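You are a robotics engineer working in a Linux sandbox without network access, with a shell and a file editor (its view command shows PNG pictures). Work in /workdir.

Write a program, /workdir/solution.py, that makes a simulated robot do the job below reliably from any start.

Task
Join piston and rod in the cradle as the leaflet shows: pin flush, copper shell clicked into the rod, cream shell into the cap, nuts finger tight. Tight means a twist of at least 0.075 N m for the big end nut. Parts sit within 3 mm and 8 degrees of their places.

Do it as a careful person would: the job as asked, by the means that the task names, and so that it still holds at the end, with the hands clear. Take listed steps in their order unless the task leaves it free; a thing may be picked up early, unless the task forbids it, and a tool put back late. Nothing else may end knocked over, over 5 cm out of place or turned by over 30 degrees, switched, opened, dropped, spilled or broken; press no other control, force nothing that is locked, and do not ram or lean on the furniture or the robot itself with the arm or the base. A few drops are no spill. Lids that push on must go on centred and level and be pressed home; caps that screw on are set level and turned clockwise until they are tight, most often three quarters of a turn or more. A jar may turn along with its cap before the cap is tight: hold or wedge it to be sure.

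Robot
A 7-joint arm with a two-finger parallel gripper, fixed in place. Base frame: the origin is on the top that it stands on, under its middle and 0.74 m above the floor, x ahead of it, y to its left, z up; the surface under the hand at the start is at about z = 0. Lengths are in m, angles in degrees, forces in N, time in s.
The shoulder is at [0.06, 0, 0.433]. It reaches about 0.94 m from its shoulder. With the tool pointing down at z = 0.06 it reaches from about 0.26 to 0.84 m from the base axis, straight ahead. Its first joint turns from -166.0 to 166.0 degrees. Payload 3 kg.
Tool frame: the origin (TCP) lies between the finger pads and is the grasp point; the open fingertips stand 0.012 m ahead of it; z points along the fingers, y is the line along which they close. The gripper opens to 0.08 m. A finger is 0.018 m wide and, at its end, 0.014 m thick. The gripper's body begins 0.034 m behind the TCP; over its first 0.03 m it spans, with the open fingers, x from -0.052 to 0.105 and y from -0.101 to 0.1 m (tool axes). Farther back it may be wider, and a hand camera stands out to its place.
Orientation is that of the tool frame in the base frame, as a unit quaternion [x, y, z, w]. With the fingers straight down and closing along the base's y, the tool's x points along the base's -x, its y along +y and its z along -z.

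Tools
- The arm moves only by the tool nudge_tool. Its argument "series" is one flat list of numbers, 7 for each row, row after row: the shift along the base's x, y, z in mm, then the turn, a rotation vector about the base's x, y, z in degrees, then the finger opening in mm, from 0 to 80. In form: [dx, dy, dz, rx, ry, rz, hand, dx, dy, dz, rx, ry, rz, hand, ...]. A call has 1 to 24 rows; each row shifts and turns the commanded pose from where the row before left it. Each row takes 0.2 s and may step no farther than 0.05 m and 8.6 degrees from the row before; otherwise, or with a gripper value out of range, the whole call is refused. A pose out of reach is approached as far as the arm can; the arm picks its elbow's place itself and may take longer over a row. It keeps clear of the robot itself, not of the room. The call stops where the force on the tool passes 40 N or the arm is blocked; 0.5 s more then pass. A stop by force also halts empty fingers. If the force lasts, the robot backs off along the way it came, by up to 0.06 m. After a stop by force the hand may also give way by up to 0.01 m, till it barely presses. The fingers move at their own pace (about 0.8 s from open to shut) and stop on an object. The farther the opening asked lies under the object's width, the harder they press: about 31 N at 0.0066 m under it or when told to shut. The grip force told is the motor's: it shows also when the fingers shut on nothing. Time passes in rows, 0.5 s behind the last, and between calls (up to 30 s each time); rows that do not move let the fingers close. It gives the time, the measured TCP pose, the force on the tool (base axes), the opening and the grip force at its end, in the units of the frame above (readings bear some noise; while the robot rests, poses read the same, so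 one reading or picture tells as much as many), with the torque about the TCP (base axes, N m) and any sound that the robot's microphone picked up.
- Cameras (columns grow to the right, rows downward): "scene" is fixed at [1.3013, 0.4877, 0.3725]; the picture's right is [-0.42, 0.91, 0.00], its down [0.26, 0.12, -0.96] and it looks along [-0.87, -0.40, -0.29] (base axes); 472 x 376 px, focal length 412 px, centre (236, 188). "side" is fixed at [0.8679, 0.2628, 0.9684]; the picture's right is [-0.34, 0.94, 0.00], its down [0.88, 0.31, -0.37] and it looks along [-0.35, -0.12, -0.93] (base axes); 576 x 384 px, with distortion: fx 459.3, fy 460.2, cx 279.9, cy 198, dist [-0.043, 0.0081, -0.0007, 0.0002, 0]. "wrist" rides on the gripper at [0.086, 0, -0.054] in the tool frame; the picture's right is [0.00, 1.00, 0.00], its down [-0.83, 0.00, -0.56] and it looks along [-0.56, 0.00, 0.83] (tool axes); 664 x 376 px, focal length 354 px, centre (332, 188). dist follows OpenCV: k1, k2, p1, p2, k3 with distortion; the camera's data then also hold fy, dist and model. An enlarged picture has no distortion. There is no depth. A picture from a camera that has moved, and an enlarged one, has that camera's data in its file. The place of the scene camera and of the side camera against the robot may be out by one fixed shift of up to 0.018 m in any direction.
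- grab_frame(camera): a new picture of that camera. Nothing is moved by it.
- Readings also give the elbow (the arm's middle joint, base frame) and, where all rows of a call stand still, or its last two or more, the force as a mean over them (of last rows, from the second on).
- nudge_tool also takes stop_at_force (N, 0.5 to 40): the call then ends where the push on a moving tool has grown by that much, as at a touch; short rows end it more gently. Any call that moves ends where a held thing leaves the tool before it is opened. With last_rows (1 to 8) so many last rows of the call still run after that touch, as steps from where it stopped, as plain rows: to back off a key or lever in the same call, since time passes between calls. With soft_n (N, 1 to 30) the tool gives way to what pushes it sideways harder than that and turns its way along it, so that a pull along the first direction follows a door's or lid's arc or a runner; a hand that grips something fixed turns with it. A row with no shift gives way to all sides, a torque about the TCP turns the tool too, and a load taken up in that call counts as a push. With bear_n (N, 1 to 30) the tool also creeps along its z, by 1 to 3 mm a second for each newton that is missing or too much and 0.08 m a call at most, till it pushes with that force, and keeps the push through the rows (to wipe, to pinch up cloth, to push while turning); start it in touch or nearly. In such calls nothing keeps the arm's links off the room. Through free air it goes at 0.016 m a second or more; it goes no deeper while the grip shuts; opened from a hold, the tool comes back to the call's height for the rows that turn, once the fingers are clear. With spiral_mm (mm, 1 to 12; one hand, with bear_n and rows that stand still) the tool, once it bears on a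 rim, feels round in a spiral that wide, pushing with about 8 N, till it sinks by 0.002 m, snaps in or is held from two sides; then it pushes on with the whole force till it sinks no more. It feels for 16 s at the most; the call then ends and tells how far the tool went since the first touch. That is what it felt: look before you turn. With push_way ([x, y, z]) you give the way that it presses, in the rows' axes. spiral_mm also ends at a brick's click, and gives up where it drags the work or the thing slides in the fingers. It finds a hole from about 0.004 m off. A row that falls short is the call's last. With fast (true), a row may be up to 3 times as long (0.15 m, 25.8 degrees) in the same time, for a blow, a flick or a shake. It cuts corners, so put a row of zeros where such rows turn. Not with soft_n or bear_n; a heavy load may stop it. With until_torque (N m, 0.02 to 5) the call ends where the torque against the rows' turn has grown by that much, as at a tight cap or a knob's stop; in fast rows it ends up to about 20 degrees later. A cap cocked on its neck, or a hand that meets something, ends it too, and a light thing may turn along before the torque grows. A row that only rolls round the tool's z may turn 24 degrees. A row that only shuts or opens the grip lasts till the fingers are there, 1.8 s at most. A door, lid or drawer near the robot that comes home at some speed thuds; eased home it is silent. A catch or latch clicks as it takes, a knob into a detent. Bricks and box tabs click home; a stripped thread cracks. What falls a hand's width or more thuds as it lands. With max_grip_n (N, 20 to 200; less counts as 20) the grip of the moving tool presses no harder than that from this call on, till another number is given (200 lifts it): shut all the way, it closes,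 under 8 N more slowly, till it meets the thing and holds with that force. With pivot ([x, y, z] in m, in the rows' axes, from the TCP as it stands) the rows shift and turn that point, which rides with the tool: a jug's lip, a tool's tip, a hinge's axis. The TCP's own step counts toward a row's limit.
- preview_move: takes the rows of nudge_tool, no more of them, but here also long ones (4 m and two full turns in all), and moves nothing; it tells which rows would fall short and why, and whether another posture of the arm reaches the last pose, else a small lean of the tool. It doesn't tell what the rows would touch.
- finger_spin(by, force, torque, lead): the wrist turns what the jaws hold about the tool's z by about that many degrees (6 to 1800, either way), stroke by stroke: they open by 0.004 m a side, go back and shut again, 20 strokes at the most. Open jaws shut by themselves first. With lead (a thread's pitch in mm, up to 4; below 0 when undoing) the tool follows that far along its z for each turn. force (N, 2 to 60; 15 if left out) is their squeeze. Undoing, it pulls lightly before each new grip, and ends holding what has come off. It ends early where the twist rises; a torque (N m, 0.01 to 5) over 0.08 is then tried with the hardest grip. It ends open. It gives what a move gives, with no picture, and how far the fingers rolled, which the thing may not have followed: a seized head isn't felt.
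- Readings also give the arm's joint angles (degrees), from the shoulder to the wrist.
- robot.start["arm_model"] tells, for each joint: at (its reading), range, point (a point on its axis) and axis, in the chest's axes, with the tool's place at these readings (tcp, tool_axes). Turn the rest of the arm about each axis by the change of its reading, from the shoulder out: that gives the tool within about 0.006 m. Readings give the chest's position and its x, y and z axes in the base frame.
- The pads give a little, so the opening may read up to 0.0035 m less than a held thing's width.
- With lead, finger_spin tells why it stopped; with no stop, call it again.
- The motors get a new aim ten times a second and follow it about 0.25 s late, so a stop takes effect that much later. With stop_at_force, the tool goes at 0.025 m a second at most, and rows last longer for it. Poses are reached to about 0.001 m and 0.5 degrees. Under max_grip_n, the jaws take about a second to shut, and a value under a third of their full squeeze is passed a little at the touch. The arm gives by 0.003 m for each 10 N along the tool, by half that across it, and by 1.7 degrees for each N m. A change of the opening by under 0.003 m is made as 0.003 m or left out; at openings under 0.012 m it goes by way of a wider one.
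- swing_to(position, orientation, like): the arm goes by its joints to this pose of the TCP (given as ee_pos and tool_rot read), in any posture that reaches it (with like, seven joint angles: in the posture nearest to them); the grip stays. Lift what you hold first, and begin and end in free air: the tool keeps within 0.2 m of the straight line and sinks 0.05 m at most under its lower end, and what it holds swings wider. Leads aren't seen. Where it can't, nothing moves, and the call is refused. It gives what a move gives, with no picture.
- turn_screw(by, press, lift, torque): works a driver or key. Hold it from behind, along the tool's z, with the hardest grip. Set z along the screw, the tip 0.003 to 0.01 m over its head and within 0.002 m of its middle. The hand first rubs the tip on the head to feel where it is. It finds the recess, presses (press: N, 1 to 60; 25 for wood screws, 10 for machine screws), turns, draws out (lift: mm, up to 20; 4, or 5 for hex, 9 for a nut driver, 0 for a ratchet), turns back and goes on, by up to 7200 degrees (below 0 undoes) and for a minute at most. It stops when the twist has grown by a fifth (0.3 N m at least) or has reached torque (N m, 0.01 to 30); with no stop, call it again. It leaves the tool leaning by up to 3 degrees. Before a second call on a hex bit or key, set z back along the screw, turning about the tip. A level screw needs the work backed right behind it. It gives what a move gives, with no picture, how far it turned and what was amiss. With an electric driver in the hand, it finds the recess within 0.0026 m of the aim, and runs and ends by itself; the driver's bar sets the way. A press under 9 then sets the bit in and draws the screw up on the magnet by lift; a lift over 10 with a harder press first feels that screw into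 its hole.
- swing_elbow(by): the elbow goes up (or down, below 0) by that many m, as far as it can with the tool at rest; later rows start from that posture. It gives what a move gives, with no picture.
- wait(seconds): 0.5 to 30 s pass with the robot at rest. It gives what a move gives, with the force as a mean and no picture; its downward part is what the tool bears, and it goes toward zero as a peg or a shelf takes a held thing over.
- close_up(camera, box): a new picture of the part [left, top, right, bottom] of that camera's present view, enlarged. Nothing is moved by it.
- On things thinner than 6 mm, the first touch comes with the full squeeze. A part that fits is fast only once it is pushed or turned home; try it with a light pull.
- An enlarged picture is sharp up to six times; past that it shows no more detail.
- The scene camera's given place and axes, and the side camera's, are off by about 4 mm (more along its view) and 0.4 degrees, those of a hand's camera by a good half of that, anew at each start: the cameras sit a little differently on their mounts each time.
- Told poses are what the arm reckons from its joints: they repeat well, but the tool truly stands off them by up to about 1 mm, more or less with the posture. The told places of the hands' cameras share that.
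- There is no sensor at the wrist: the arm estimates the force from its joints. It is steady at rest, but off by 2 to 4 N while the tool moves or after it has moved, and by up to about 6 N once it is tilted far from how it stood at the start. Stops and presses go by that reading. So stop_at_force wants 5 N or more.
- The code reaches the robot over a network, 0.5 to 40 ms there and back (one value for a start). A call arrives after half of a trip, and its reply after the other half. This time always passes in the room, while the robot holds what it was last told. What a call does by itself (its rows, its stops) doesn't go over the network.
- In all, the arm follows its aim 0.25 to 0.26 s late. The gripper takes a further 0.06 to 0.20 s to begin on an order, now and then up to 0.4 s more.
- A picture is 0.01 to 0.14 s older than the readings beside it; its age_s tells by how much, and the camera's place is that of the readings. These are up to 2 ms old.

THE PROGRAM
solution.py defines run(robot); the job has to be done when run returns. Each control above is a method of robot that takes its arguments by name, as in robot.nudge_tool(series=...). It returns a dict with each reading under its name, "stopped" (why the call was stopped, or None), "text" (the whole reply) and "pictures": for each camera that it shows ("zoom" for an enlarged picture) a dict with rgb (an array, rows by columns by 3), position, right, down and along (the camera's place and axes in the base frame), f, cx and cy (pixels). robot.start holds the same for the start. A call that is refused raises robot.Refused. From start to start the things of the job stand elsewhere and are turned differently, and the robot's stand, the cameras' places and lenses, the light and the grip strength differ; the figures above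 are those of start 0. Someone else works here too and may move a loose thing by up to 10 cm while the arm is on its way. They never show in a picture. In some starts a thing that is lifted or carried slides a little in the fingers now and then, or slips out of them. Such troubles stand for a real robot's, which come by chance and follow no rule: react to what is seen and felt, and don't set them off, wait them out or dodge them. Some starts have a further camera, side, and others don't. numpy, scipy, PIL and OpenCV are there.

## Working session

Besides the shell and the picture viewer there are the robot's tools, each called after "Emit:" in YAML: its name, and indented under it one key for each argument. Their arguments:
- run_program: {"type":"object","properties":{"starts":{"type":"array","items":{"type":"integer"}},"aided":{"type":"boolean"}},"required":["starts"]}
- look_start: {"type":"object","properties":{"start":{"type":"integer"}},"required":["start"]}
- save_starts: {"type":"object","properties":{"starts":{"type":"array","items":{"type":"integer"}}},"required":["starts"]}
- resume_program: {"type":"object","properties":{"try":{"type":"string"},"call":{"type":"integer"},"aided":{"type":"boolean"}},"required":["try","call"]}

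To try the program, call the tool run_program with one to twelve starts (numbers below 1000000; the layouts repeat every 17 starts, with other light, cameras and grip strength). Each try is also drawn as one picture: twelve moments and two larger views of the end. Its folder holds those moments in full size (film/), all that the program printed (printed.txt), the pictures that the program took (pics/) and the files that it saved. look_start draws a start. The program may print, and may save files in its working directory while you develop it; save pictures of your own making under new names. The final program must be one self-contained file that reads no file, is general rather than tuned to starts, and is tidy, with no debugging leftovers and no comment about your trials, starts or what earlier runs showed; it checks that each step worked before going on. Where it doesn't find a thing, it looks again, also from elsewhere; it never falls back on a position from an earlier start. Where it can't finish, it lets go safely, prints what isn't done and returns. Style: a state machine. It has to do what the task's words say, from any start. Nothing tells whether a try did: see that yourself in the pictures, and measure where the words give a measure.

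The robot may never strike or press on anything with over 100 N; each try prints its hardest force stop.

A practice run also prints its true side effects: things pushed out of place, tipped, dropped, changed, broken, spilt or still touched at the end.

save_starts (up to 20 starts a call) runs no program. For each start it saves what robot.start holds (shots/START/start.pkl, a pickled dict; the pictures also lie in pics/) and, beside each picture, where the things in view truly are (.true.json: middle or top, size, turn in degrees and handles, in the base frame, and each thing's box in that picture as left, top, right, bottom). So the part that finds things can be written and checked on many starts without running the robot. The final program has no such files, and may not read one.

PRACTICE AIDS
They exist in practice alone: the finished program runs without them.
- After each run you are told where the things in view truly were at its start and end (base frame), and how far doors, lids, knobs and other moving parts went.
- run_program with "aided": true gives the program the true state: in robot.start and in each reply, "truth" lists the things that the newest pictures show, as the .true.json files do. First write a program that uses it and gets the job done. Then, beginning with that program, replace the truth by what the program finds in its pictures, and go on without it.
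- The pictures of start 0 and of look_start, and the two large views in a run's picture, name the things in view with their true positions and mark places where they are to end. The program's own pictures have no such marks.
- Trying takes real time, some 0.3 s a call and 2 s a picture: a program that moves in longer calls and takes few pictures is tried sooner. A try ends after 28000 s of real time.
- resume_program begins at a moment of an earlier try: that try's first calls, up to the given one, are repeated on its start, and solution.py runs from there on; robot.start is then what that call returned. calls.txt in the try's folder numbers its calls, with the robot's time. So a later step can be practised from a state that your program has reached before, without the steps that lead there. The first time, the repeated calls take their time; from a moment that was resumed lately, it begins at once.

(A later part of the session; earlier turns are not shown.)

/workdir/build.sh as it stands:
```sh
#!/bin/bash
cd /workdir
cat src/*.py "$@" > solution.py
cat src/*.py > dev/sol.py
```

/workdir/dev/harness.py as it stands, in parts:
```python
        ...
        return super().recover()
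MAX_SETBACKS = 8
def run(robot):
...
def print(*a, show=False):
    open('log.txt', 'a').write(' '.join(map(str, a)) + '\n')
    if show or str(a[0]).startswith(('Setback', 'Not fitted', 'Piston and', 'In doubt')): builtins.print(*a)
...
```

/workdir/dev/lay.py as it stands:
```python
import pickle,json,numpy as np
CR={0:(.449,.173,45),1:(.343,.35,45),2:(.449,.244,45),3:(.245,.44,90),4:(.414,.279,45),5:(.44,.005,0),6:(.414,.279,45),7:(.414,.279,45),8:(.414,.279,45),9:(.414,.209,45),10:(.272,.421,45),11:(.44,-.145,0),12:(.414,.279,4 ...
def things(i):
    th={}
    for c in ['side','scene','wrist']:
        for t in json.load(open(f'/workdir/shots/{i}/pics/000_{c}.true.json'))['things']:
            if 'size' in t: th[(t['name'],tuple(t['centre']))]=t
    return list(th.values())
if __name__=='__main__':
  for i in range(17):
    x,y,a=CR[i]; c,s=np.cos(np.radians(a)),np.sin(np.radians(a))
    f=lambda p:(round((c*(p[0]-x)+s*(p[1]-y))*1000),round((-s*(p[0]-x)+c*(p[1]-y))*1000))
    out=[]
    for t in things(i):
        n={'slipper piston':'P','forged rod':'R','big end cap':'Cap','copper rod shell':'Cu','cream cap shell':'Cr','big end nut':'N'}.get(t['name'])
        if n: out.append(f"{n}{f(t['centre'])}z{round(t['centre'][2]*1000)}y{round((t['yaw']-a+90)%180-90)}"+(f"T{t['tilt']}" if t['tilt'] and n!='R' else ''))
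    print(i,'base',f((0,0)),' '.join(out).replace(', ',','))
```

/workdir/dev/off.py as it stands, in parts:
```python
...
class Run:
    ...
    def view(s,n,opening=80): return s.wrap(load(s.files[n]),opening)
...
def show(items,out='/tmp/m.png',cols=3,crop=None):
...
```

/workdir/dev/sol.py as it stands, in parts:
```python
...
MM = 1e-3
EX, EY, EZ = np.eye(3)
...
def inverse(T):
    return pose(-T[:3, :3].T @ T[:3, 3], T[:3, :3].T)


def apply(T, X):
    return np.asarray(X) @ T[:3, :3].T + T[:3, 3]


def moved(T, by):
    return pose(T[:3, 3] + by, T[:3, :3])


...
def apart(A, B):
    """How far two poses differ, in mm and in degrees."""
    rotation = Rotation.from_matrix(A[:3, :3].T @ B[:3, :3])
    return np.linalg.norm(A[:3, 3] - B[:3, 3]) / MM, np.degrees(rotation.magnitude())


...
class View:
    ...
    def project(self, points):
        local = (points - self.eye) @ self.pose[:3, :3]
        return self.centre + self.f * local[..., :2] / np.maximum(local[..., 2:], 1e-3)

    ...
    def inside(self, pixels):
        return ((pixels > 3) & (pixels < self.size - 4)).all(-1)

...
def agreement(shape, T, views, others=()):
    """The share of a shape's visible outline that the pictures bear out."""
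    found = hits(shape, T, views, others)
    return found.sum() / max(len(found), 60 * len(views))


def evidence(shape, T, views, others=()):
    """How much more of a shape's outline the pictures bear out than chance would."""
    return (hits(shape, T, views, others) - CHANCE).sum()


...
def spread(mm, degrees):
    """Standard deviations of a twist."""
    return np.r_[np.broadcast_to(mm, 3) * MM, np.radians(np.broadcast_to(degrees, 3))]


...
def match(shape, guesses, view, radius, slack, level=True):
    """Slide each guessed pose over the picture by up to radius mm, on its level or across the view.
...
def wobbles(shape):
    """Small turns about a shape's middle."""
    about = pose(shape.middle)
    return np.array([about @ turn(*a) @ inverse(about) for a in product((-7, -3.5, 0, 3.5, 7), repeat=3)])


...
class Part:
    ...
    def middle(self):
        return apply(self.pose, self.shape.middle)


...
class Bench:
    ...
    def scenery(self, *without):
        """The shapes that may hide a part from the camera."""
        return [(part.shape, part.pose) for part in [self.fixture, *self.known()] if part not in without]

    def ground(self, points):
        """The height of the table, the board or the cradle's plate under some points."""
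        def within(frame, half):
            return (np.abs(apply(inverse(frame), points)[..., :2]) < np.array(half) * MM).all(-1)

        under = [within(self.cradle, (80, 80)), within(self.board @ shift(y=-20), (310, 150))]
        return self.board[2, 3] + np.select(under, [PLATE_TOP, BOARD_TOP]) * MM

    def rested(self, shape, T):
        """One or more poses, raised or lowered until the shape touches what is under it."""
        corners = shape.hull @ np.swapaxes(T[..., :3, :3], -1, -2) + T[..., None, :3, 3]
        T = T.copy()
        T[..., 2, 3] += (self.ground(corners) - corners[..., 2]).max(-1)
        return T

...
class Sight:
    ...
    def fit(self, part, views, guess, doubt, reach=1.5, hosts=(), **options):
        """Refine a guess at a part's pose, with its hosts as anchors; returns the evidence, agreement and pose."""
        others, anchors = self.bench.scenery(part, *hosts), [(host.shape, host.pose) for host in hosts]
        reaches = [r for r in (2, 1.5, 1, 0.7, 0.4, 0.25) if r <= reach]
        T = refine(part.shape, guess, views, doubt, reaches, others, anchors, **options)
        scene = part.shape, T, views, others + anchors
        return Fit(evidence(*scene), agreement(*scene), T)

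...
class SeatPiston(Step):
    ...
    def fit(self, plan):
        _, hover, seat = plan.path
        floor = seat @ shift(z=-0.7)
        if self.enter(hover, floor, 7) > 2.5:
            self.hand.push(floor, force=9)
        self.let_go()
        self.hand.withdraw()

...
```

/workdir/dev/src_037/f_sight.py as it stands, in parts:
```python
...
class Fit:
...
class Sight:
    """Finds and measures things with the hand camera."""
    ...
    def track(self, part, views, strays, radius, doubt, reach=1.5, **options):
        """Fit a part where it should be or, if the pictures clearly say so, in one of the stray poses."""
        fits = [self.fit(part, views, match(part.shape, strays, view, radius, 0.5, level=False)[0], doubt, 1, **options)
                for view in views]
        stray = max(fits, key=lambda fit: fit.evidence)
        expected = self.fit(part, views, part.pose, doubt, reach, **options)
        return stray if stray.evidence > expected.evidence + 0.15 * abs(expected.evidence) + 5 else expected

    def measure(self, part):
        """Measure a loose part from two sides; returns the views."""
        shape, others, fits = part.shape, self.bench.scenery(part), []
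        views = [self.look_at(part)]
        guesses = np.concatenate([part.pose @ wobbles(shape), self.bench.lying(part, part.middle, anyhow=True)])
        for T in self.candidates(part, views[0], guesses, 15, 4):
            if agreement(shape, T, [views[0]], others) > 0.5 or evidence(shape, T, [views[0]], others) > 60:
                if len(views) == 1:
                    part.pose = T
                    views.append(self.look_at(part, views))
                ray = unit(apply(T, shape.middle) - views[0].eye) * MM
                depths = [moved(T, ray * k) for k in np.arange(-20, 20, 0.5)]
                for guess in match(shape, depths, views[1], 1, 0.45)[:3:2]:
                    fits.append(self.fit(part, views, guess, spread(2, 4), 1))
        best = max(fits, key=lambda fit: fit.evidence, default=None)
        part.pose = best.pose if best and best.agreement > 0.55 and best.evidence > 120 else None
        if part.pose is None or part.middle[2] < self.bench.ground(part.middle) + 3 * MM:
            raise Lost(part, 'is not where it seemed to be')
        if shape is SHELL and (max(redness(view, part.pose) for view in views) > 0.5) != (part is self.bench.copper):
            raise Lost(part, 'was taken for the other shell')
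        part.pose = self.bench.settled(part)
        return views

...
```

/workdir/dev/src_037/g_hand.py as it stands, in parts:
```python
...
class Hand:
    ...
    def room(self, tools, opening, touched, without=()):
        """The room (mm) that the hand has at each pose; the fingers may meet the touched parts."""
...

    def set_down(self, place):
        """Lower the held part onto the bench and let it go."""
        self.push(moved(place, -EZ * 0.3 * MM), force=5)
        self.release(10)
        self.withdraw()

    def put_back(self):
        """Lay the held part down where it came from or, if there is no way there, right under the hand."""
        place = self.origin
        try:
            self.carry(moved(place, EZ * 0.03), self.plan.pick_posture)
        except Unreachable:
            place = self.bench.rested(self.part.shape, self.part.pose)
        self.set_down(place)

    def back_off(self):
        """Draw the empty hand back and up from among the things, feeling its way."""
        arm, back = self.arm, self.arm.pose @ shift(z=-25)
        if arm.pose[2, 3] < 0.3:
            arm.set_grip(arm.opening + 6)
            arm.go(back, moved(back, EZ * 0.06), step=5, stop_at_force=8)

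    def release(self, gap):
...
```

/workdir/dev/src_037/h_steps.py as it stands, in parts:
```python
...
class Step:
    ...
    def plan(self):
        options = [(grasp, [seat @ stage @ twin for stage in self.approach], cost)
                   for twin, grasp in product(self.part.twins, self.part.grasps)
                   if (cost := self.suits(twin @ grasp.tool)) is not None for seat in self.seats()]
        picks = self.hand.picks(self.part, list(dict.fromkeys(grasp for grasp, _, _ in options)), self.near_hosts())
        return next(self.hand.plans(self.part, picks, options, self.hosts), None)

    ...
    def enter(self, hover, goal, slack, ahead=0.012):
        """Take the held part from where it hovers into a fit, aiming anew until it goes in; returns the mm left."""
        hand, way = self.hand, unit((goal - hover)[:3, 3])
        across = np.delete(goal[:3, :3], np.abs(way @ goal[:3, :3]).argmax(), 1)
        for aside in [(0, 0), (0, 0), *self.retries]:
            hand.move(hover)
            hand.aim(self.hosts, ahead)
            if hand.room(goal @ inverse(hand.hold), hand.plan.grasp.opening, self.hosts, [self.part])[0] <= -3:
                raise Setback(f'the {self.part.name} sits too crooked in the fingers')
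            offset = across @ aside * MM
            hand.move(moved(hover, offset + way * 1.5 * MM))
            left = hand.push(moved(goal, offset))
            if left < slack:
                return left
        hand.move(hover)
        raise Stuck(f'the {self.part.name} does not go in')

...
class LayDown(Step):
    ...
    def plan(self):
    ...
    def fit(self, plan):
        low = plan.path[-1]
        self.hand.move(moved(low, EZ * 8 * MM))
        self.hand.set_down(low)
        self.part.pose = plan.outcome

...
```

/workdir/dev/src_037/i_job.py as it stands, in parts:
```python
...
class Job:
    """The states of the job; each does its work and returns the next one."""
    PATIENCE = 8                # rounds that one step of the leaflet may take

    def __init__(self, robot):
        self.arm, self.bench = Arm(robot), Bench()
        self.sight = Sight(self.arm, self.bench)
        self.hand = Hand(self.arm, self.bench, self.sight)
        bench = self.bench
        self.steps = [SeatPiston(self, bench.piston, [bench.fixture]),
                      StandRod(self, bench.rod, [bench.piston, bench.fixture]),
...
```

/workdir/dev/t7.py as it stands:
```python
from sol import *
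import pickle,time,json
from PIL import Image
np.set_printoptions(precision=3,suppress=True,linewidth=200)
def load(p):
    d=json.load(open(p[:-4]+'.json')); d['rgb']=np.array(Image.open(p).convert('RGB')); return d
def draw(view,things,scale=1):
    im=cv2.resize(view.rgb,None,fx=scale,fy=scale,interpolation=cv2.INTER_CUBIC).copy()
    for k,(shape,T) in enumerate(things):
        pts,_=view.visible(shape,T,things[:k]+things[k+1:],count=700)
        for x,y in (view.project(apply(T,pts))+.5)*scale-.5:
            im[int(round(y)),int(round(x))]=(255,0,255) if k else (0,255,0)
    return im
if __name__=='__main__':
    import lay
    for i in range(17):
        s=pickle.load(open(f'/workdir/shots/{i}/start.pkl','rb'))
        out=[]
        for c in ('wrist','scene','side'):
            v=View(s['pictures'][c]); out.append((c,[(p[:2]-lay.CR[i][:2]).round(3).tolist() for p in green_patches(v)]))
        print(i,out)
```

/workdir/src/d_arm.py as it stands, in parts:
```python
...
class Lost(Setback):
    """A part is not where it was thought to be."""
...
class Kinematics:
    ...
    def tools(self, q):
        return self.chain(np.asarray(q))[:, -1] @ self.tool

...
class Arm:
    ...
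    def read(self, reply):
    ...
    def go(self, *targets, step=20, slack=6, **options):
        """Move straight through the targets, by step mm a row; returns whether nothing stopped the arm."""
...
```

```bash
cd /workdir; ./build.sh; ls runs/039_start625/state_* | tr '\n' ' '; cat > dev/t_pin.py <<'E'
from off import *
R=Run('039_start625',514); pin=R.bench.pin; T=pin.pose
print(apply(inverse(R.bench.cradle),pin.middle)/MM)
items=[]
for ns in [(372,377),(386,391),(443,449),(458,463),(523,528),(541,546)]:
    vs=[R.view(n) for n in ns]
    f=R.sight.fit(pin,vs,T,spread(2,4),1)
    print(ns,f'{f.agreement:.2f}/{f.evidence:.0f}',np.array(apart(T,f.pose)), [round(agreement(pin.shape,f.pose,[v],R.bench.scenery(pin)),2) for v in vs])
    if ns[0] in (458,523,541): items+=[(v,[(pin.shape,f.pose)]) for v in vs]
show(items,cols=2)
E
cd dev; python3 t_pin.py
```

```text
runs/039_start625/state_1006.pkl runs/039_start625/state_1046.pkl runs/039_start625/state_1092.pkl runs/039_start625/state_110.pkl runs/039_start625/state_1126.pkl runs/039_start625/state_1183.pkl runs/039_start625/state_1297.pkl runs/039_start625/state_132.pkl runs/039_start625/state_1333.pkl runs/039_start625/state_1408.pkl runs/039_start625/state_173.pkl runs/039_start625/state_209.pkl runs/039_start625/state_21.pkl runs/039_start625/state_296.pkl runs/039_start625/state_334.pkl runs/039_start625/state_377.pkl runs/039_start625/state_403.pkl runs/039_start625/state_449.pkl runs/039_start625/state_471.pkl runs/039_start625/state_514.pkl runs/039_start625/state_533.pkl runs/039_start625/state_577.pkl runs/039_start625/state_600.pkl runs/039_start625/state_642.pkl runs/039_start625/state_697.pkl runs/039_start625/state_731.pkl runs/039_start625/state_803.pkl runs/039_start625/state_853.pkl runs/039_start625/state_883.pkl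 runs/039_start625/state_923.pkl runs/039_start625/state_983.pkl [-46.2  -54.15  32.15]
(372, 377) 0.89/288 [0.2  1.45] [np.float64(0.89), np.float64(0.9)]
(386, 391) 0.90/331 [0.32 1.59] [np.float64(0.92), np.float64(0.89)]
(443, 449) 0.86/270 [0.28 1.36] [np.float64(0.82), np.float64(0.89)]
(458, 463) 0.89/287 [0.26 0.4 ] [np.float64(0.9), np.float64(0.89)]
(523, 528) 0.88/283 [0.27 0.26] [np.float64(0.88), np.float64(0.89)]
(541, 546) 0.89/288 [0.25 0.41] [np.float64(0.88), np.float64(0.91)]
```

View /tmp/m.png

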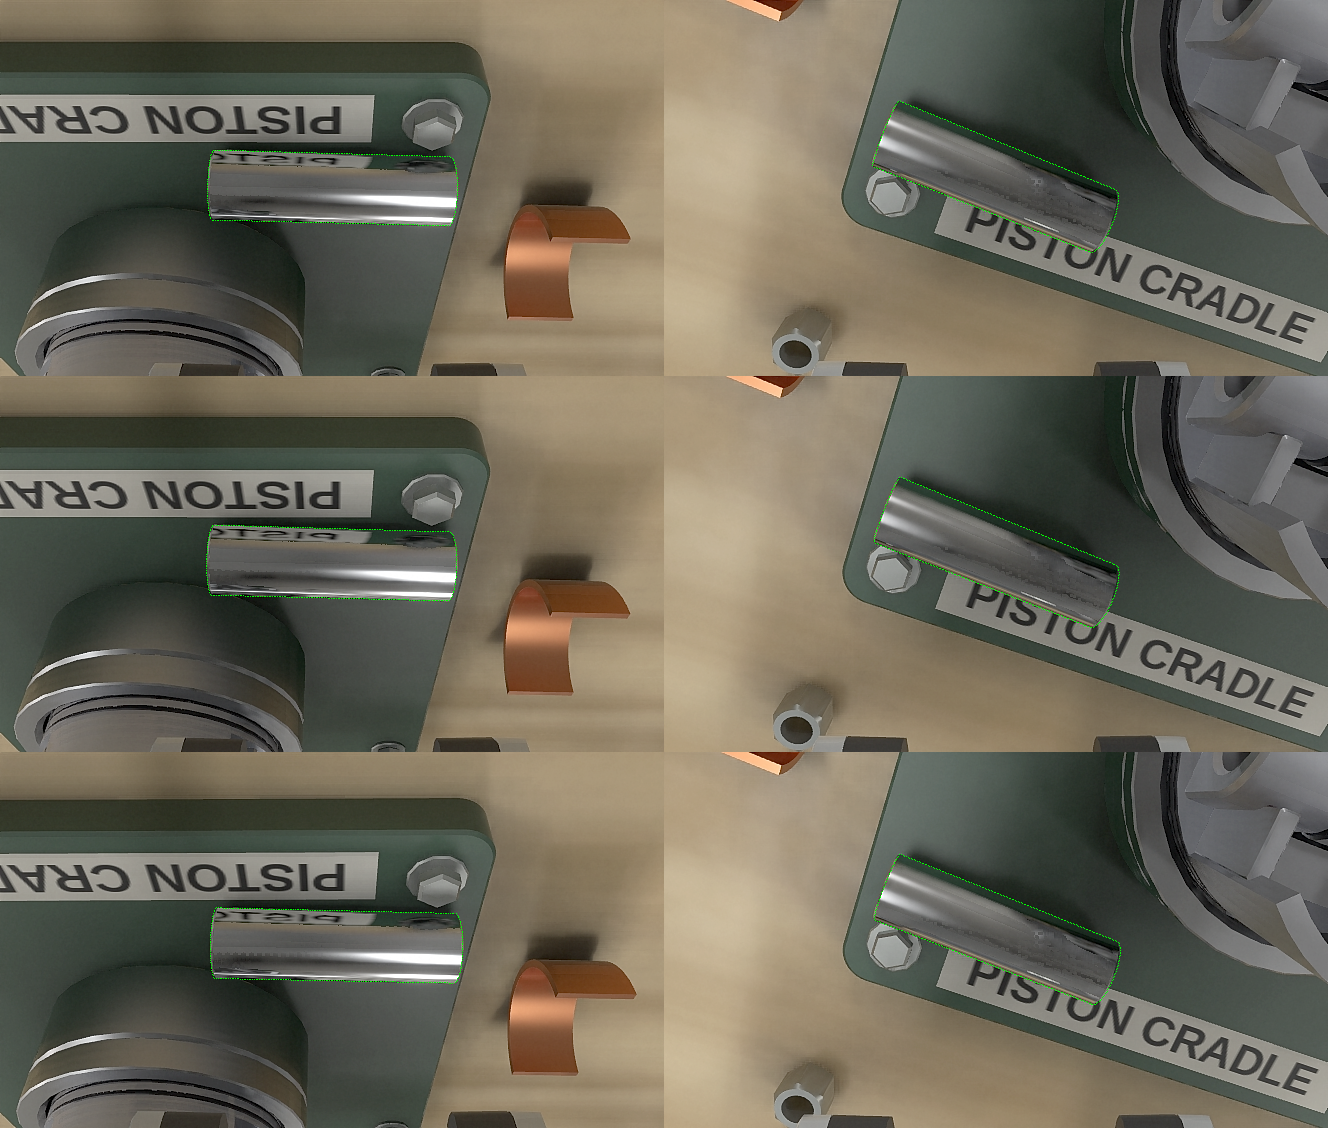

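```bash
cd /workdir; python3 - <<'E'
def sub(p, old, new):
    s=open(p).read(); assert s.count(old)==1, (p, old); open(p,'w').write(s.replace(old,new))
sub('src/f_sight.py','''        best = max(fits, key=lambda fit: fit.evidence, default=None)
        part.pose = best.pose if best and best.agreement > 0.55 and best.evidence > 120 else None
        if part.pose is None or part.middle[2] < self.bench.ground(part.middle) + 3 * MM:
            raise Lost(part, 'is not where it seemed to be')
''','''        best = max(fits, key=lambda fit: fit.evidence, default=Fit(0, 0, part.pose))
        for _ in range(2 if fits else 0):           # one view leaves the tilt in doubt
            part.pose = best.pose
            best = self.track(part, views, best.pose @ wobbles(shape), 4, spread(2, 4), 1)
        part.pose = best.pose
        if best.agreement < 0.55 or best.evidence < 120 or part.middle[2] < self.bench.ground(part.middle) + 3 * MM:
            raise Lost(part, 'is not where it seemed to be')
''')
sub('src/g_hand.py','''            arm.go(back, moved(back, EZ * 0.06), step=5, stop_at_force=8)
''','''            arm.go(back, step=5, stop_at_force=8)
            arm.go(moved(arm.aim, EZ * 0.06), step=5, stop_at_force=8)
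''')
sub('src/g_hand.py','''    def set_down(self, place):
''','''    def cramped(self, place, hosts=()):
        """Whether the hand would hit something with the held part in a place."""
        return self.room(place @ inverse(self.hold), self.plan.grasp.opening, hosts, [self.part])[0] <= -3

    def landing(self, place, tool):
        """A place for the held part or, if it sits too crooked for that, where it comes with the tool as planned."""
        if not self.cramped(place):
            return place
        return max(tool @ self.hold, self.bench.rested(self.part.shape, tool @ self.hold), key=lambda T: T[2, 3])

    def set_down(self, place):
''')
sub('src/g_hand.py','''        place = self.origin
        try:''','''        place = self.landing(self.origin, self.plan.tools[0])
        try:''')
sub('src/h_steps.py','''            if hand.room(goal @ inverse(hand.hold), hand.plan.grasp.opening, self.hosts, [self.part])[0] <= -3:
''','''            if hand.cramped(goal, self.hosts):
''')
sub('src/h_steps.py','''        low = plan.path[-1]
        self.hand.move''','''        low = self.hand.landing(plan.path[-1], plan.tools[-1])
        self.hand.move''')
sub('src/i_job.py','PATIENCE = 8                #','PATIENCE = 12               #')
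sub('dev/harness.py','MAX_SETBACKS = 8','MAX_SETBACKS = 16')
E
./build.sh; cat > dev/t_meas.py <<'E'
# re-measure logged view pairs offline with the present Sight.measure
from off import *
import re
def remeasure(name, only=None, limit=99):
    log=open('/workdir/runs/'+name+'/log.txt').read().splitlines()
    states=sorted(int(f.split('_')[-1][:-4]) for f in glob.glob(f'/workdir/runs/{name}/state_*.pkl'))
    for l in log:
        m=re.match(r'  measure ([a-z ]+) \[(\d+), (\d+)\] ([\d.]+)/(-?\d+)',l)
        if not m or only and m[1]!=only or float(m[4])>limit: continue
        a,b=int(m[2]),int(m[3])
        for st in [s for s in states if s<a][-1:]+[s for s in states if s>=b][:1]:
            R=Run(name,st); part=next(p for p in R.bench.parts if p.name==m[1])
            if part.pose is None: continue
            vs=[R.view(a),R.view(b)]
            if not vs[0].inside(vs[0].project(part.middle)): continue
            it=iter(vs); R.sight.look_at=lambda *a: next(it); t=time.time()
            try:
                R.sight.measure(part); o=R.bench.scenery(part)
                print(name[4:],m[1],a,'was',m[4],m[5],f'now {agreement(part.shape,part.pose,vs,o):.2f} {evidence(part.shape,part.pose,vs,o):.0f}',f'{time.time()-t:.1f}s')
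            except Setback as e: print(name[4:],m[1],a,'was',m[4],m[5],e)
            break
if __name__=='__main__':
    for n in sys.argv[2:]: remeasure(n,limit=float(sys.argv[1]))
E
cd dev; time python3 t_meas.py 0.77 $(cd ../runs; ls -d 039_* 037_*)
```

```text
start613 piston 60 was 0.77 234 now 0.77 232 2.1s
start613 cream shell 102 was 0.64 257 now 0.95 540 3.0s
start613 piston 121 was 0.76 192 now 0.77 196 1.7s
start613 cream shell 340 was 0.74 344 now 0.94 519 2.6s
start613 cap 442 was 0.76 240 now 0.77 246 2.2s
start613 second nut 610 was 0.67 223 now 0.89 373 2.7s
start616 piston 56 was 0.72 195 now 0.72 196 1.6s
start616 rod 61 was 0.72 280 now 0.72 277 2.1s
start616 pin 73 was 0.73 231 now 0.71 211 2.7s
start616 piston 151 was 0.72 197 now 0.73 202 1.7s
start616 piston 157 was 0.74 206 now 0.74 207 1.7s
start616 rod 196 was 0.75 300 now 0.75 301 1.7s
start616 pin 235 was 0.77 267 now 0.77 269 2.5s
start616 cap 337 was 0.74 234 now 0.74 233 1.9s
start616 cap 565 was 0.72 190 now 0.77 250 2.0s
start616 cap 772 was 0.70 178 now 0.73 231 2.0s
start618 piston 54 was 0.75 198 now 0.75 198 1.7s
start618 piston 100 was 0.75 224 now 0.75 223 1.7s
start618 pin 170 was 0.59 150 now 0.80 290 2.6s
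start618 cap 271 was 0.77 223 now 0.83 258 2.1s
start618 cap 346 was 0.76 199 now 0.67 193 2.0s
start618 cap 365 was 0.77 236 now 0.87 294 2.2s
start618 cap 400 was 0.77 267 now 0.79 281 2.4s
start621 copper shell 84 was 0.77 386 now 0.95 551 2.6s
start621 cream shell 387 was 0.39 32 now 0.94 527 3.1s
start621 cap 391 was 0.77 244 now 0.77 244 2.0s
start621 cream shell 397 was 0.52 151 now 0.95 538 2.7s
start621 cap 431 was 0.77 199 now 0.68 196 1.9s
start622 cream shell 90 was 0.73 342 now 0.96 545 3.6s
start622 copper shell 309 was 0.77 392 now 0.95 564 2.9s
start622 cream shell 356 was 0.68 302 now 0.98 571 3.1s
start623 piston 55 was 0.73 210 now 0.74 212 1.8s
start623 copper shell 80 was 0.43 73 now 0.91 513 2.8s
start623 cream shell 86 was 0.44 78 now 0.86 469 3.1s
start623 copper shell 316 was 0.76 379 now 0.91 514 3.1s
start623 cap 359 was 0.72 220 now 0.72 224 2.1s
start623 cap 396 was 0.74 184 now 0.65 178 2.0s
start628 pin 83 was 0.69 219 now 0.87 333 2.6s
start628 copper shell 319 was 0.45 86 now 0.98 562 3.0s
start628 cream shell 372 was 0.52 162 now 0.92 530 2.9s
start320 copper shell 305 was 0.62 250 now 0.96 568 3.1s
start320 copper shell 316 was 0.52 157 now 0.95 569 2.9s
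start320 cap 487 was 0.67 205 now 0.90 351 2.5s
start320 cap 511 was 0.55 128 now 0.83 304 2.4s
start408 piston 57 was 0.72 198 now 0.72 199 1.9s
start408 rod 64 was 0.74 295 now 0.75 304 1.7s
start408 cap 71 was 0.76 245 now 0.83 284 1.9s
start408 cream shell 97 was 0.76 362 now 0.95 532 2.9s
start408 first nut 104 was 0.76 284 now 0.76 286 2.4s
start408 second nut 108 was 0.74 254 now 0.74 254 2.3s
start408 piston 114 was 0.68 171 now 0.67 169 1.8s
start408 rod 149 was 0.72 270 now 0.72 270 1.8s
start408 pin 206 was 0.62 177 now 0.74 254 2.6s
start408 cap 602 was 0.74 240 now 0.73 237 2.1s
start408 cap 637 was 0.76 237 now 0.75 236 1.8s
start408 second nut 961 was 0.71 235 now 0.72 240 2.6s
start513 piston 58 was 0.77 216 now 0.77 216 1.7s
start513 cap 70 was 0.76 249 now 0.76 249 1.8s
start513 pin 74 was 0.74 254 now 0.84 318 2.5s
start513 copper shell 86 was 0.42 62 now 0.93 525 3.0s
start513 piston 112 was 0.77 206 now 0.78 209 2.0s
start513 cap 621 was 0.77 260 now 0.76 259 2.3s
start616 piston 56 was 0.72 199 now 0.72 199 1.8s
start616 rod 61 was 0.74 289 now 0.74 287 1.9s
start616 cream shell 92 was 0.75 363 now 0.94 528 3.2s
start616 piston 112 was 0.74 225 now 0.74 226 2.1s
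start616 rod 152 was 0.75 299 now 0.75 299 1.8s
start616 pin 221 was 0.75 253 now 0.76 260 2.8s
start616 pin 274 was 0.68 208 now 0.82 304 2.7s
start616 pin 306 was 0.75 254 the pin is not where it seemed to be
start616 copper shell 468 was 0.64 239 now 0.93 477 3.2s
start616 cap 529 was 0.76 240 now 0.76 242 2.2s
start616 cap 601 was 0.71 167 now 0.61 156 1.9s
start619 cream shell 85 was 0.76 381 now 0.96 563 2.5s
start619 copper shell 268 was 0.31 -33 now 0.96 560 3.1s
start624 copper shell 85 was 0.39 39 now 0.96 560 3.5s
start624 copper shell 259 was 0.73 350 now 0.95 550 3.3s
start624 cap 427 was 0.70 164 now 0.60 152 2.1s
start625 piston 59 was 0.77 242 now 0.79 257 2.1s
start625 copper shell 89 was 0.67 253 now 0.96 480 3.0s
start625 piston 169 was 0.77 235 now 0.77 231 1.9s
start625 piston 175 was 0.75 226 now 0.76 232 2.0s
start625 pin 372 was 0.54 121 now 0.89 283 2.5s
start625 pin 386 was 0.76 238 now 0.90 332 2.6s
start625 pin 443 was 0.66 166 now 0.81 245 2.6s
start625 pin 458 was 0.57 130 now 0.80 237 2.5s
start625 pin 523 was 0.52 96 now 0.83 254 2.7s
start625 pin 541 was 0.62 144 now 0.90 288 2.5s
start625 cap 975 was 0.72 171 now 0.70 212 1.7s
start627 piston 62 was 0.75 225 now 0.75 223 1.8s
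start627 rod 68 was 0.74 302 now 0.74 301 1.9s
start627 pin 78 was 0.77 273 now 0.77 274 2.8s
start627 copper shell 83 was 0.35 3 now 0.96 496 3.1s
start627 cream shell 346 was 0.77 377 now 0.91 504 2.9s
real	4m39.917s
user	5m29.057s
sys	0m1.037s
```

```bash
cd /workdir; cat dev/src_037/*.py > dev/sol.py; cd dev; python3 t_meas.py 0.55 039_start619 039_start624 039_start320 037_start628 037_start621; cd ..; ./build.sh; grep -B8 -A3 "measure pin \[306" runs/039_start616/log.txt | cut -c1-170
```

```text
start619 copper shell 268 was 0.31 -33 now 0.42 64 2.8s
start624 copper shell 85 was 0.39 39 now 0.60 226 2.5s
start320 copper shell 316 was 0.52 157 now 0.52 157 2.4s
start320 cap 511 was 0.55 128 now 0.61 167 2.1s
start628 copper shell 319 was 0.45 86 now 0.98 562 2.1s
start628 cream shell 372 was 0.52 162 now 0.56 199 2.2s
start621 cream shell 387 was 0.39 32 now 0.39 32 2.3s
start621 cream shell 397 was 0.52 151 now 0.51 147 2.0s
  measure pin [274, 276] 0.68/208 [210.03  38.13  18.42] up [0.04 0.   1.  ] moved [-0.92 -0.33 -1.28]
== saved 276 t 353.6 real 454 cpu 84
  track rod [279, 282] 0.68/199 moved [-0.08 -0.07 -0.13] [-0.03  0.06 -0.11] sway [-0.12 -0.34 -0.36]
  measure pin [285, 288] 0.91/326 [210.31  38.04  20.02] up [-0. -0.  1.] moved [0.26 0.14 1.6 ]
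plan LayDown pin cost 7.3 w16 skew (0, 0, 0) tilt -0 > 0 [ 40.  50.   3. 102.  -4.  28. -29.] [  35.   49.   -1.  105.    2.   26. -118.]
  track pin [291] 0.85/146 moved [-0.01  0.15 -0.12] [-0.01 -0.02 -0.03] sway [-0.  0.  0.]
  track pin [300] 0.96/68 moved [-0.82 -0.02  0.59] [-0.01  1.71 -0.03] sway [0.05 0.   0.  ]
push pin 1.09 0.3
  measure pin [306, 309] 0.75/254 [160.04 -50.12  18.98] up [-0.02 -0.    1.  ] moved [ 0.11 -0.05 -0.96]
== saved 309 t 405.8 real 503 cpu 96
  track rod [313, 316] 0.65/196 moved [ 0.26  0.39 -0.04] [-0.13  0.11  0.11] sway [-0.24 -0.34 -0.28]
  measure pin [319, 322] 0.86/317 [160.09 -50.34  19.91] up [ 0.01 -0.    1.  ] moved [ 0.19 -0.12  0.94]
```

```bash
cd /workdir; ./build.sh; (cd dev; timeout 500 python3 fake.py 4 14 2>&1 | tail -4 | cut -c1-120); awk 'length>120' solution.py | wc -l; ./build.sh dev/harness.py
```

```text
4 OK 55s swings 270 | Sea:pis c3.2 | Sta:rod c3.9 | Ins:pin c3.8 | Cli:cop c2.1 | Lay:cap c3.8 | Cli:cre c0.8 | Lay:cap 
14 OK 61s swings 311 | Sea:pis c2.5 | Sta:rod c4.0 | Ins:pin c4.5 | Lay:cop c4.7 | Cli:cop c2.0 | Lay:cap c5.3 | Cli:cre
0
```

Emit:
run_program:
  starts: [616,408,625,715,717,719,722,723]

```text
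start 616: the program ran to its end; ended at 1597 s after 1182 calls; force stops 1, the hardest at 40 N; side effects: wr lower on the floor; picture: runs/040_start616/film.png
truly, at the start (base frame, m): slipper piston middle [0.262, 0.134, 0.036], turned 45.0 degrees; forged rod middle [0.344, 0.068, 0.022], turned -52.0 degrees; bright piston pin middle [0.569, 0.449, 0.02], turned -42.0 degrees; big end cap middle [0.445, 0.419, 0.027], turned -160.0 degrees; copper rod shell middle [0.591, 0.276, 0.023], turned -63.0 degrees; cream cap shell middle [0.465, 0.108, 0.023], turned 58.0 degrees; big end nut middle [0.57, 0.155, 0.007], turned 156.0 degrees; big end nut middle [0.515, 0.418, 0.019], turned -18.0 degrees
truly, at the end (base frame, m): slipper piston middle [0.413, 0.279, 0.07], turned 44.0 degrees; forged rod middle [0.408, 0.285, 0.132], turned -135.0 degrees; bright piston pin middle [0.413, 0.279, 0.071], turned -46.0 degrees; big end cap middle [0.445, 0.419, 0.027], turned -160.0 degrees; copper rod shell middle [0.405, 0.287, 0.164], turned 45.0 degrees; cream cap shell middle [1.217, 0.375, -0.729], turned -121.0 degrees; big end nut middle [0.57, 0.155, 0.007], turned 156.0 degrees; big end nut middle [0.515, 0.418, 0.019], turned -18.0 degrees; piston cradle middle [0.414, 0.279, 0.089], turned 45.0 degrees; piston job board middle [0.428, 0.265, 0.012], turned 45.0 degrees; piston leaflet middle [0.227, 0.453, 0.133], turned 46.0 degrees
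Setback: the cream shell has slipped out of the fingers.
Setback: the cream shell has slipped out of the fingers.
Setback: the cream shell has slipped out of the fingers.
Setback: the cream shell is nowhere to be seen.
Setback: the cream shell is not in its place.
Setback: the cream shell is nowhere to be seen.
Setback: the cream shell is not in its place.
Setback: the cream shell is nowhere to be seen.
Not fitted: cream shell, cap, first nut, second nut.

start 408: the program ran to its end; ended at 1683 s after 1019 calls; force stops 0; side effects: none; picture: runs/040_start408/film.png
truly, at the start (base frame, m): slipper piston middle [0.349, 0.077, 0.036], turned -10.0 degrees; forged rod middle [0.379, -0.038, 0.022], turned -53.0 degrees; bright piston pin middle [0.605, 0.343, 0.02], turned -41.0 degrees; big end cap middle [0.53, 0.027, 0.027], turned 96.0 degrees; copper rod shell middle [0.49, 0.364, 0.023], turned -9.0 degrees; cream cap shell middle [0.545, 0.276, 0.023], turned -100.0 degrees; big end nut middle [0.648, 0.087, 0.007], turned -86.0 degrees; big end nut middle [0.757, 0.367, 0.007], turned -45.0 degrees; piston cradle middle [0.449, 0.173, 0.089], turned 45.0 degrees; piston job board middle [0.463, 0.159, 0.012], turned 45.0 degrees
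truly, at the end (base frame, m): slipper piston middle [0.449, 0.173, 0.069], turned 45.0 degrees; forged rod middle [0.444, 0.178, 0.132], turned -136.0 degrees; bright piston pin middle [0.449, 0.173, 0.071], turned 135.0 degrees; big end cap middle [0.438, 0.184, 0.19], turned -136.0 degrees; copper rod shell middle [0.441, 0.181, 0.164], turned 44.0 degrees; cream cap shell middle [0.438, 0.184, 0.186], turned -136.0 degrees; big end nut middle [0.417, 0.206, 0.197], turned -121.0 degrees; big end nut middle [0.458, 0.164, 0.205], turned 58.0 degrees; piston cradle middle [0.449, 0.173, 0.089], turned 45.0 degrees; piston job board middle [0.463, 0.159, 0.012], turned 45.0 degrees; piston leaflet middle [0.296, 0.468, 0.133], turned 43.0 degrees
Setback: the pin has slipped out of the fingers.
Setback: the cream shell has slipped out of the fingers.
Setback: the second nut has slipped out of the fingers.
Piston and rod are joined.

start 625: the program ran to its end; ended at 704 s after 448 calls; force stops 0; side effects: none; picture: runs/040_start625/film.png
truly, at the start (base frame, m): slipper piston middle [0.34, 0.23, 0.036], turned 90.0 degrees; forged rod middle [0.445, 0.241, 0.022], turned -12.0 degrees; bright piston pin middle [0.335, 0.67, 0.02], turned 3.0 degrees; big end cap middle [0.508, 0.571, 0.027], turned 15.0 degrees; copper rod shell middle [0.36, 0.33, 0.023], turned -92.0 degrees; cream cap shell middle [0.391, 0.575, 0.023], turned -4.0 degrees; big end nut middle [0.466, 0.361, 0.019], turned -14.0 degrees; big end nut middle [0.534, 0.47, 0.007], turned 176.0 degrees; piston leaflet middle [0.087, 0.458, 0.133], turned 89.0 degrees; piston cradle middle [0.345, 0.44, 0.089], turned 90.0 degrees; piston job board middle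 [0.365, 0.44, 0.012], turned 90.0 degrees
truly, at the end (base frame, m): slipper piston middle [0.345, 0.44, 0.07], turned 90.0 degrees; forged rod middle [0.337, 0.439, 0.132], turned 90.0 degrees; bright piston pin middle [0.193, 0.622, 0.008], turned 180.0 degrees; big end cap middle [0.508, 0.571, 0.027], turned 15.0 degrees; copper rod shell middle [0.36, 0.33, 0.023], turned -92.0 degrees; cream cap shell middle [0.391, 0.575, 0.023], turned -4.0 degrees; big end nut middle [0.466, 0.361, 0.019], turned -14.0 degrees; big end nut middle [0.534, 0.47, 0.007], turned 176.0 degrees; piston cradle middle [0.345, 0.44, 0.089], turned 90.0 degrees; piston job board middle [0.365, 0.44, 0.012], turned 90.0 degrees; piston leaflet middle [0.087, 0.458, 0.133], turned 89.0 degrees
Setback: the pin has slipped out of the fingers.
Setback: the pin cannot be got at.
Setback: the pin cannot be got at.
Setback: the pin cannot be got at.
Setback: the pin cannot be got at.
Setback: the pin cannot be got at.
Setback: the pin cannot be got at.
Setback: the pin cannot be got at.
Setback: the pin cannot be got at.
Setback: the pin cannot be got at.
Setback: the pin cannot be got at.
Setback: the pin cannot be got at.
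Not fitted: pin, copper shell, cream shell, cap, first nut, second nut.

start 715: the program ran to its end; ended at 1819 s after 1124 calls; force stops 0; side effects: none; picture: runs/040_start715/film.png
truly, at the start (base frame, m): slipper piston middle [0.181, 0.305, 0.036], turned -27.0 degrees; forged rod middle [0.273, 0.139, 0.022], turned -54.0 degrees; bright piston pin middle [0.499, 0.52, 0.02], turned -43.0 degrees; big end cap middle [0.457, 0.483, 0.027], turned 38.0 degrees; copper rod shell middle [0.562, 0.307, 0.011], turned 152.0 degrees; cream cap shell middle [0.426, 0.438, 0.023], turned 79.0 degrees; big end nut middle [0.489, 0.346, 0.019], turned 69.0 degrees; big end nut middle [0.715, 0.483, 0.007], turned -142.0 degrees; piston cradle middle [0.343, 0.35, 0.089], turned 45.0 degrees; piston job board middle [0.357, 0.336, 0.012], turned 45.0 degrees; piston leaflet middle [0.192, 0.617, 0.133], turned 56.0 degrees
truly, at the end (base frame, m): slipper piston middle [0.343, 0.349, 0.069], turned -136.0 degrees; forged rod middle [0.338, 0.355, 0.132], turned -136.0 degrees; bright piston pin middle [0.344, 0.35, 0.071], turned -46.0 degrees; big end cap middle [0.332, 0.361, 0.19], turned 43.0 degrees; copper rod shell middle [0.335, 0.358, 0.164], turned -136.0 degrees; cream cap shell middle [0.332, 0.36, 0.186], turned 44.0 degrees; big end nut middle [0.352, 0.34, 0.205], turned -1.0 degrees; big end nut middle [0.311, 0.382, 0.198], turned -61.0 degrees; piston cradle middle [0.343, 0.35, 0.089], turned 45.0 degrees; piston job board middle [0.357, 0.336, 0.012], turned 45.0 degrees; piston leaflet middle [0.192, 0.617, 0.133], turned 56.0 degrees
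truly, parts that move: crane pump handle turns from 0 (shut) to 40 (open) degrees: -0 at the start, -0 to -0 on the way, -0 at the end
Setback: the rod has slipped out of the fingers.
Setback: the cream shell has slipped out of the fingers.
Setback: the cream shell has slipped out of the fingers.
Setback: the cap has slipped out of the fingers.
Setback: the cap has slipped out of the fingers.
Piston and rod are joined.

start 717: the program ran to its end; ended at 1465 s after 849 calls; force stops 0; side effects: none; picture: runs/040_start717/film.png
truly, at the start (base frame, m): slipper piston middle [0.219, 0.31, 0.036], turned 179.0 degrees; forged rod middle [0.345, 0.241, 0.022], turned -9.0 degrees; bright piston pin middle [0.235, 0.67, 0.02], turned 2.0 degrees; big end cap middle [0.434, 0.58, 0.017], turned -51.0 degrees; copper rod shell middle [0.149, 0.565, 0.023], turned 1.0 degrees; cream cap shell middle [0.349, 0.599, 0.023], turned 28.0 degrees; big end nut middle [0.217, 0.57, 0.019], turned 40.0 degrees; big end nut middle [0.435, 0.432, 0.007], turned 175.0 degrees; piston leaflet middle [-0.088, 0.463, 0.133], turned 95.0 degrees; piston cradle middle [0.245, 0.44, 0.089], turned 90.0 degrees; piston job board middle [0.265, 0.44, 0.012], turned 90.0 degrees
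truly, at the end (base frame, m): slipper piston middle [0.246, 0.44, 0.069], turned -91.0 degrees; forged rod middle [0.238, 0.439, 0.132], turned 89.0 degrees; bright piston pin middle [0.246, 0.44, 0.071], turned -1.0 degrees; big end cap middle [0.23, 0.44, 0.19], turned 88.0 degrees; copper rod shell middle [0.234, 0.44, 0.164], turned -92.0 degrees; cream cap shell middle [0.23, 0.44, 0.186], turned 88.0 degrees; big end nut middle [0.2, 0.44, 0.198], turned 43.0 degrees; big end nut middle [0.258, 0.439, 0.205], turned -138.0 degrees; piston cradle middle [0.245, 0.44, 0.089], turned 90.0 degrees; piston job board middle [0.265, 0.44, 0.012], turned 90.0 degrees; piston leaflet middle [-0.088, 0.463, 0.133], turned 95.0 degrees
Piston and rod are joined.

start 719: the program ran to its end; ended at 1374 s after 729 calls; force stops 0; side effects: none; picture: runs/040_start719/film.png
truly, at the start (base frame, m): slipper piston middle [0.283, 0.06, 0.036], turned 4.0 degrees; forged rod middle [0.241, -0.095, 0.022], turned -99.0 degrees; bright piston pin middle [0.67, 0.015, 0.02], turned -88.0 degrees; big end cap middle [0.511, -0.122, 0.027], turned -46.0 degrees; copper rod shell middle [0.324, -0.187, 0.01], turned -85.0 degrees; cream cap shell middle [0.591, -0.175, 0.017], turned -153.0 degrees; big end nut middle [0.781, 0.124, 0.007], turned 92.0 degrees; big end nut middle [0.455, -0.196, 0.007], turned -152.0 degrees; piston leaflet middle [0.347, 0.318, 0.133], turned -7.0 degrees; piston cradle middle [0.44, 0.005, 0.089], turned 0.0 degrees; piston job board middle [0.44, -0.015, 0.012], turned 0.0 degrees
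truly, at the end (base frame, m): slipper piston middle [0.44, 0.004, 0.069], turned -2.0 degrees; forged rod middle [0.44, 0.012, 0.132], turned 179.0 degrees; bright piston pin middle [0.44, 0.004, 0.071], turned 88.0 degrees; big end cap middle [0.44, 0.02, 0.19], turned -1.0 degrees; copper rod shell middle [0.44, 0.016, 0.164], turned 179.0 degrees; cream cap shell middle [0.44, 0.02, 0.186], turned 179.0 degrees; big end nut middle [0.441, 0.05, 0.198], turned 17.0 degrees; big end nut middle [0.439, -0.008, 0.205], turned -107.0 degrees; piston cradle middle [0.44, 0.005, 0.089], turned 0.0 degrees; piston job board middle [0.44, -0.015, 0.012], turned 0.0 degrees; piston leaflet middle [0.347, 0.318, 0.133], turned -7.0 degrees
Setback: the piston does not sit squarely in the cup.
Piston and rod are joined.

start 722: the program ran to its end; ended at 1367 s after 749 calls; force stops 0; side effects: none; picture: runs/040_start722/film.png
truly, at the start (base frame, m): slipper piston middle [0.262, 0.134, 0.036], turned 45.0 degrees; forged rod middle [0.344, 0.068, 0.022], turned -51.0 degrees; bright piston pin middle [0.569, 0.449, 0.02], turned -44.0 degrees; big end cap middle [0.54, 0.143, 0.021], turned 66.0 degrees; copper rod shell middle [0.76, 0.426, 0.011], turned 96.0 degrees; cream cap shell middle [0.59, 0.301, 0.023], turned 152.0 degrees; big end nut middle [0.501, 0.343, 0.019], turned -121.0 degrees; big end nut middle [0.361, 0.369, 0.019], turned 117.0 degrees; piston cradle middle [0.414, 0.279, 0.089], turned 45.0 degrees; piston job board middle [0.428, 0.265, 0.012], turned 45.0 degrees
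truly, at the end (base frame, m): slipper piston middle [0.414, 0.279, 0.069], turned 44.0 degrees; forged rod middle [0.409, 0.284, 0.132], turned -136.0 degrees; bright piston pin middle [0.414, 0.279, 0.071], turned 134.0 degrees; big end cap middle [0.403, 0.29, 0.19], turned -136.0 degrees; copper rod shell middle [0.406, 0.287, 0.164], turned 44.0 degrees; cream cap shell middle [0.403, 0.29, 0.186], turned -136.0 degrees; big end nut middle [0.382, 0.312, 0.197], turned -178.0 degrees; big end nut middle [0.423, 0.27, 0.205], turned -2.0 degrees; piston cradle middle [0.414, 0.279, 0.089], turned 45.0 degrees; piston job board middle [0.428, 0.265, 0.012], turned 45.0 degrees; piston leaflet middle [0.18, 0.498, 0.133], turned 50.0 degrees
Piston and rod are joined.

start 723: the program ran to its end; ended at 1405 s after 736 calls; force stops 0; side effects: none; picture: runs/040_start723/film.png
truly, at the start (base frame, m): slipper piston middle [0.505, 0.039, 0.032], turned -63.0 degrees; forged rod middle [0.344, -0.002, 0.022], turned -72.0 degrees; bright piston pin middle [0.569, 0.379, 0.02], turned -43.0 degrees; big end cap middle [0.568, 0.129, 0.027], turned 79.0 degrees; copper rod shell middle [0.636, 0.167, 0.012], turned 38.0 degrees; cream cap shell middle [0.506, 0.303, 0.023], turned -33.0 degrees; big end nut middle [0.539, 0.188, 0.019], turned -108.0 degrees; big end nut middle [0.454, 0.325, 0.019], turned 96.0 degrees; piston cradle middle [0.414, 0.209, 0.089], turned 45.0 degrees; piston job board middle [0.428, 0.195, 0.012], turned 45.0 degrees; piston leaflet middle [0.272, 0.49, 0.133], turned 30.0 degrees
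truly, at the end (base frame, m): slipper piston middle [0.414, 0.208, 0.069], turned 43.0 degrees; forged rod middle [0.408, 0.213, 0.132], turned -137.0 degrees; bright piston pin middle [0.414, 0.208, 0.071], turned -47.0 degrees; big end cap middle [0.402, 0.219, 0.19], turned -137.0 degrees; copper rod shell middle [0.405, 0.217, 0.164], turned 42.0 degrees; cream cap shell middle [0.403, 0.219, 0.186], turned 43.0 degrees; big end nut middle [0.382, 0.241, 0.198], turned 178.0 degrees; big end nut middle [0.422, 0.199, 0.205], turned 117.0 degrees; piston cradle middle [0.414, 0.209, 0.089], turned 45.0 degrees; piston job board middle [0.428, 0.195, 0.012], turned 45.0 degrees; piston leaflet middle [0.272, 0.49, 0.133], turned 30.0 degrees
Piston and rod are joined.
```

```bash
cd /workdir; n=$(grep -n "Setback: the cream shell has slipped" runs/040_start616/log.txt | head -1 | cut -d: -f1); sed -n "$((n-4)),$((n+42))p" runs/040_start616/log.txt | grep -v "redness\|cradle fit\|== saved" | cut -c1-215
```

```text
  measure cream shell [312, 315] 0.90/490 [ -85.17 -158.14   22.72] up [-0. -0.  1.] moved [ 0.11 -0.25 -0.18]
plan ClickShell cream shell cost 2.7 w19.6 skew (0, 0, 0) tilt -0 > 0 [-23.  38.  25. 139. -70.  16. -82.] [ 80.  48. -29. 115.  48.  29.  85.]
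  track cream shell [320] 0.95/208 moved [-0.23 -0.   -0.35] [0.1  0.01 0.04] sway [-0. -0.  0.]
 #339 swing_to   [633.6 176.  174.8] F [0.8, 1.1, 1.3] T [-0.12, 0.15, 0.14] o0.0/26.2 [6, 30, 10, 122, -38, 20, -38] the held thing left the tool; the commanded pose is now the measured one ['heard: thud', 'stopped
Setback: the cream shell has slipped out of the fingers.
  track cream shell [379, 381] 0.95/509 moved [0.02 0.01 0.  ] [-0.  0. -0.] sway [-0.06  0.03  0.03]
  track cream shell [379, 381] 0.95/509 moved [0. 0. 0.] [-0.  0. -0.] sway [-0.06  0.03  0.03]
  measure cream shell [379, 381] 0.94/506 [ 145.34 -201.92    9.72] up [-1. -0.  0.] moved [ 0.13 -0.28  0.71]
  track cap [383, 386] 0.81/271 moved [-0.04  0.   -0.02] [ 0.03  0.12 -0.01] sway [ 0.13  0.21 -0.01]
  track cap [383, 386] 0.81/271 moved [-0. -0. -0.] [0. 0. 0.] sway [ 0.13  0.21 -0.01]
  measure cap [383, 386] 0.80/266 [121.07  75.13  26.79] up [-0. -0. -1.] moved [ 0.07 -0.07 -0.05]
  track cream shell [388, 391] 0.91/484 moved [ 0.01  0.   -0.  ] [0. 0. 0.] sway [-0.15 -0.06 -0.04]
  track cream shell [388, 391] 0.91/484 moved [ 0.  0. -0.] [-0.  0. -0.] sway [-0.15 -0.06 -0.04]
  measure cream shell [388, 391] 0.92/488 [ 145.25 -202.12    9.56] up [-1. -0.  0.] moved [ 0.08 -0.21 -0.16]
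plan LayDown cream shell cost 7.4 w43 skew (0, 0, 0) tilt -24 > 56 [  16.   69.    4.   61.    3.   72. -163.] [ -3.  39.   1. 129.  25.  67.   7.]
  track cream shell [395] 0.82/211 moved [-0.43  0.32 -0.32] [-0.05  0.22  0.03] sway [ 0. -0. -0.]
  track cream shell [418] 0.94/234 moved [ 0.97 -0.08 -1.18] [-0.06 -0.54  0.16] sway [-0.01 -0.11  0.1 ]
push cream shell 0.33 0.3
  track cream shell [425, 428] 0.88/477 moved [ 0.    0.   -0.01] [ 0. -0. -0.] sway [ 0.09 -0.26 -0.13]
  track cream shell [425, 428] 0.88/477 moved [-0. -0. -0.] [-0.  0.  0.] sway [ 0.09 -0.26 -0.13]
  measure cream shell [425, 428] 0.88/476 [-177.48 -131.69   22.59] up [-0.  0.  1.] moved [ 2.98  0.59 -0.17]
  track cap [432, 436] 0.79/264 moved [-0.   -0.02 -0.01] [0.07 0.01 0.  ] sway [-0.3  -0.17 -0.02]
  track cap [432, 436] 0.79/264 moved [-0. -0. -0.] [ 0. -0.  0.] sway [-0.3  -0.17 -0.02]
  measure cap [432, 436] 0.79/266 [121.13  74.88  26.75] up [-0. -0. -1.] moved [ 0.22 -0.14 -0.04]
  track cream shell [440, 443] 0.89/487 moved [-0.02 -0.01  0.02] [ 0. -0.  0.] sway [ 0.24  0.   -0.16]
  track cream shell [440, 443] 0.89/487 moved [-0. -0.  0.] [-0.  0. -0.] sway [ 0.24  0.   -0.16]
  measure cream shell [440, 443] 0.89/487 [-177.53 -131.86   22.57] up [ 0. -0.  1.] moved [ 0.09 -0.16 -0.02]
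plan ClickShell cream shell cost 2.5 w19.6 skew (0, 0, 0) tilt 0 > -0 [ 56.  36. -27. 149.  97.  15.  57.] [ 80.  48. -29. 115.  48.  29.  86.]
  track cream shell [448] 0.87/181 moved [-0.12  0.03 -0.05] [-0.01 -0.12 -0.03] sway [-0.  0.  0.]
 #452 nudge_tool [ 0.38 -0.32 42.96  0.17  0.13  0.03] g0  [382.2  60.4  68.1] F [0.8, 0.1, 0.4] T [-0.17, 0.18, 0.03] o0.0/28.4  stopped in row 3: the held thing left the tool; the commanded pose is now the measure
Setback: the cream shell has slipped out of the fingers.
```

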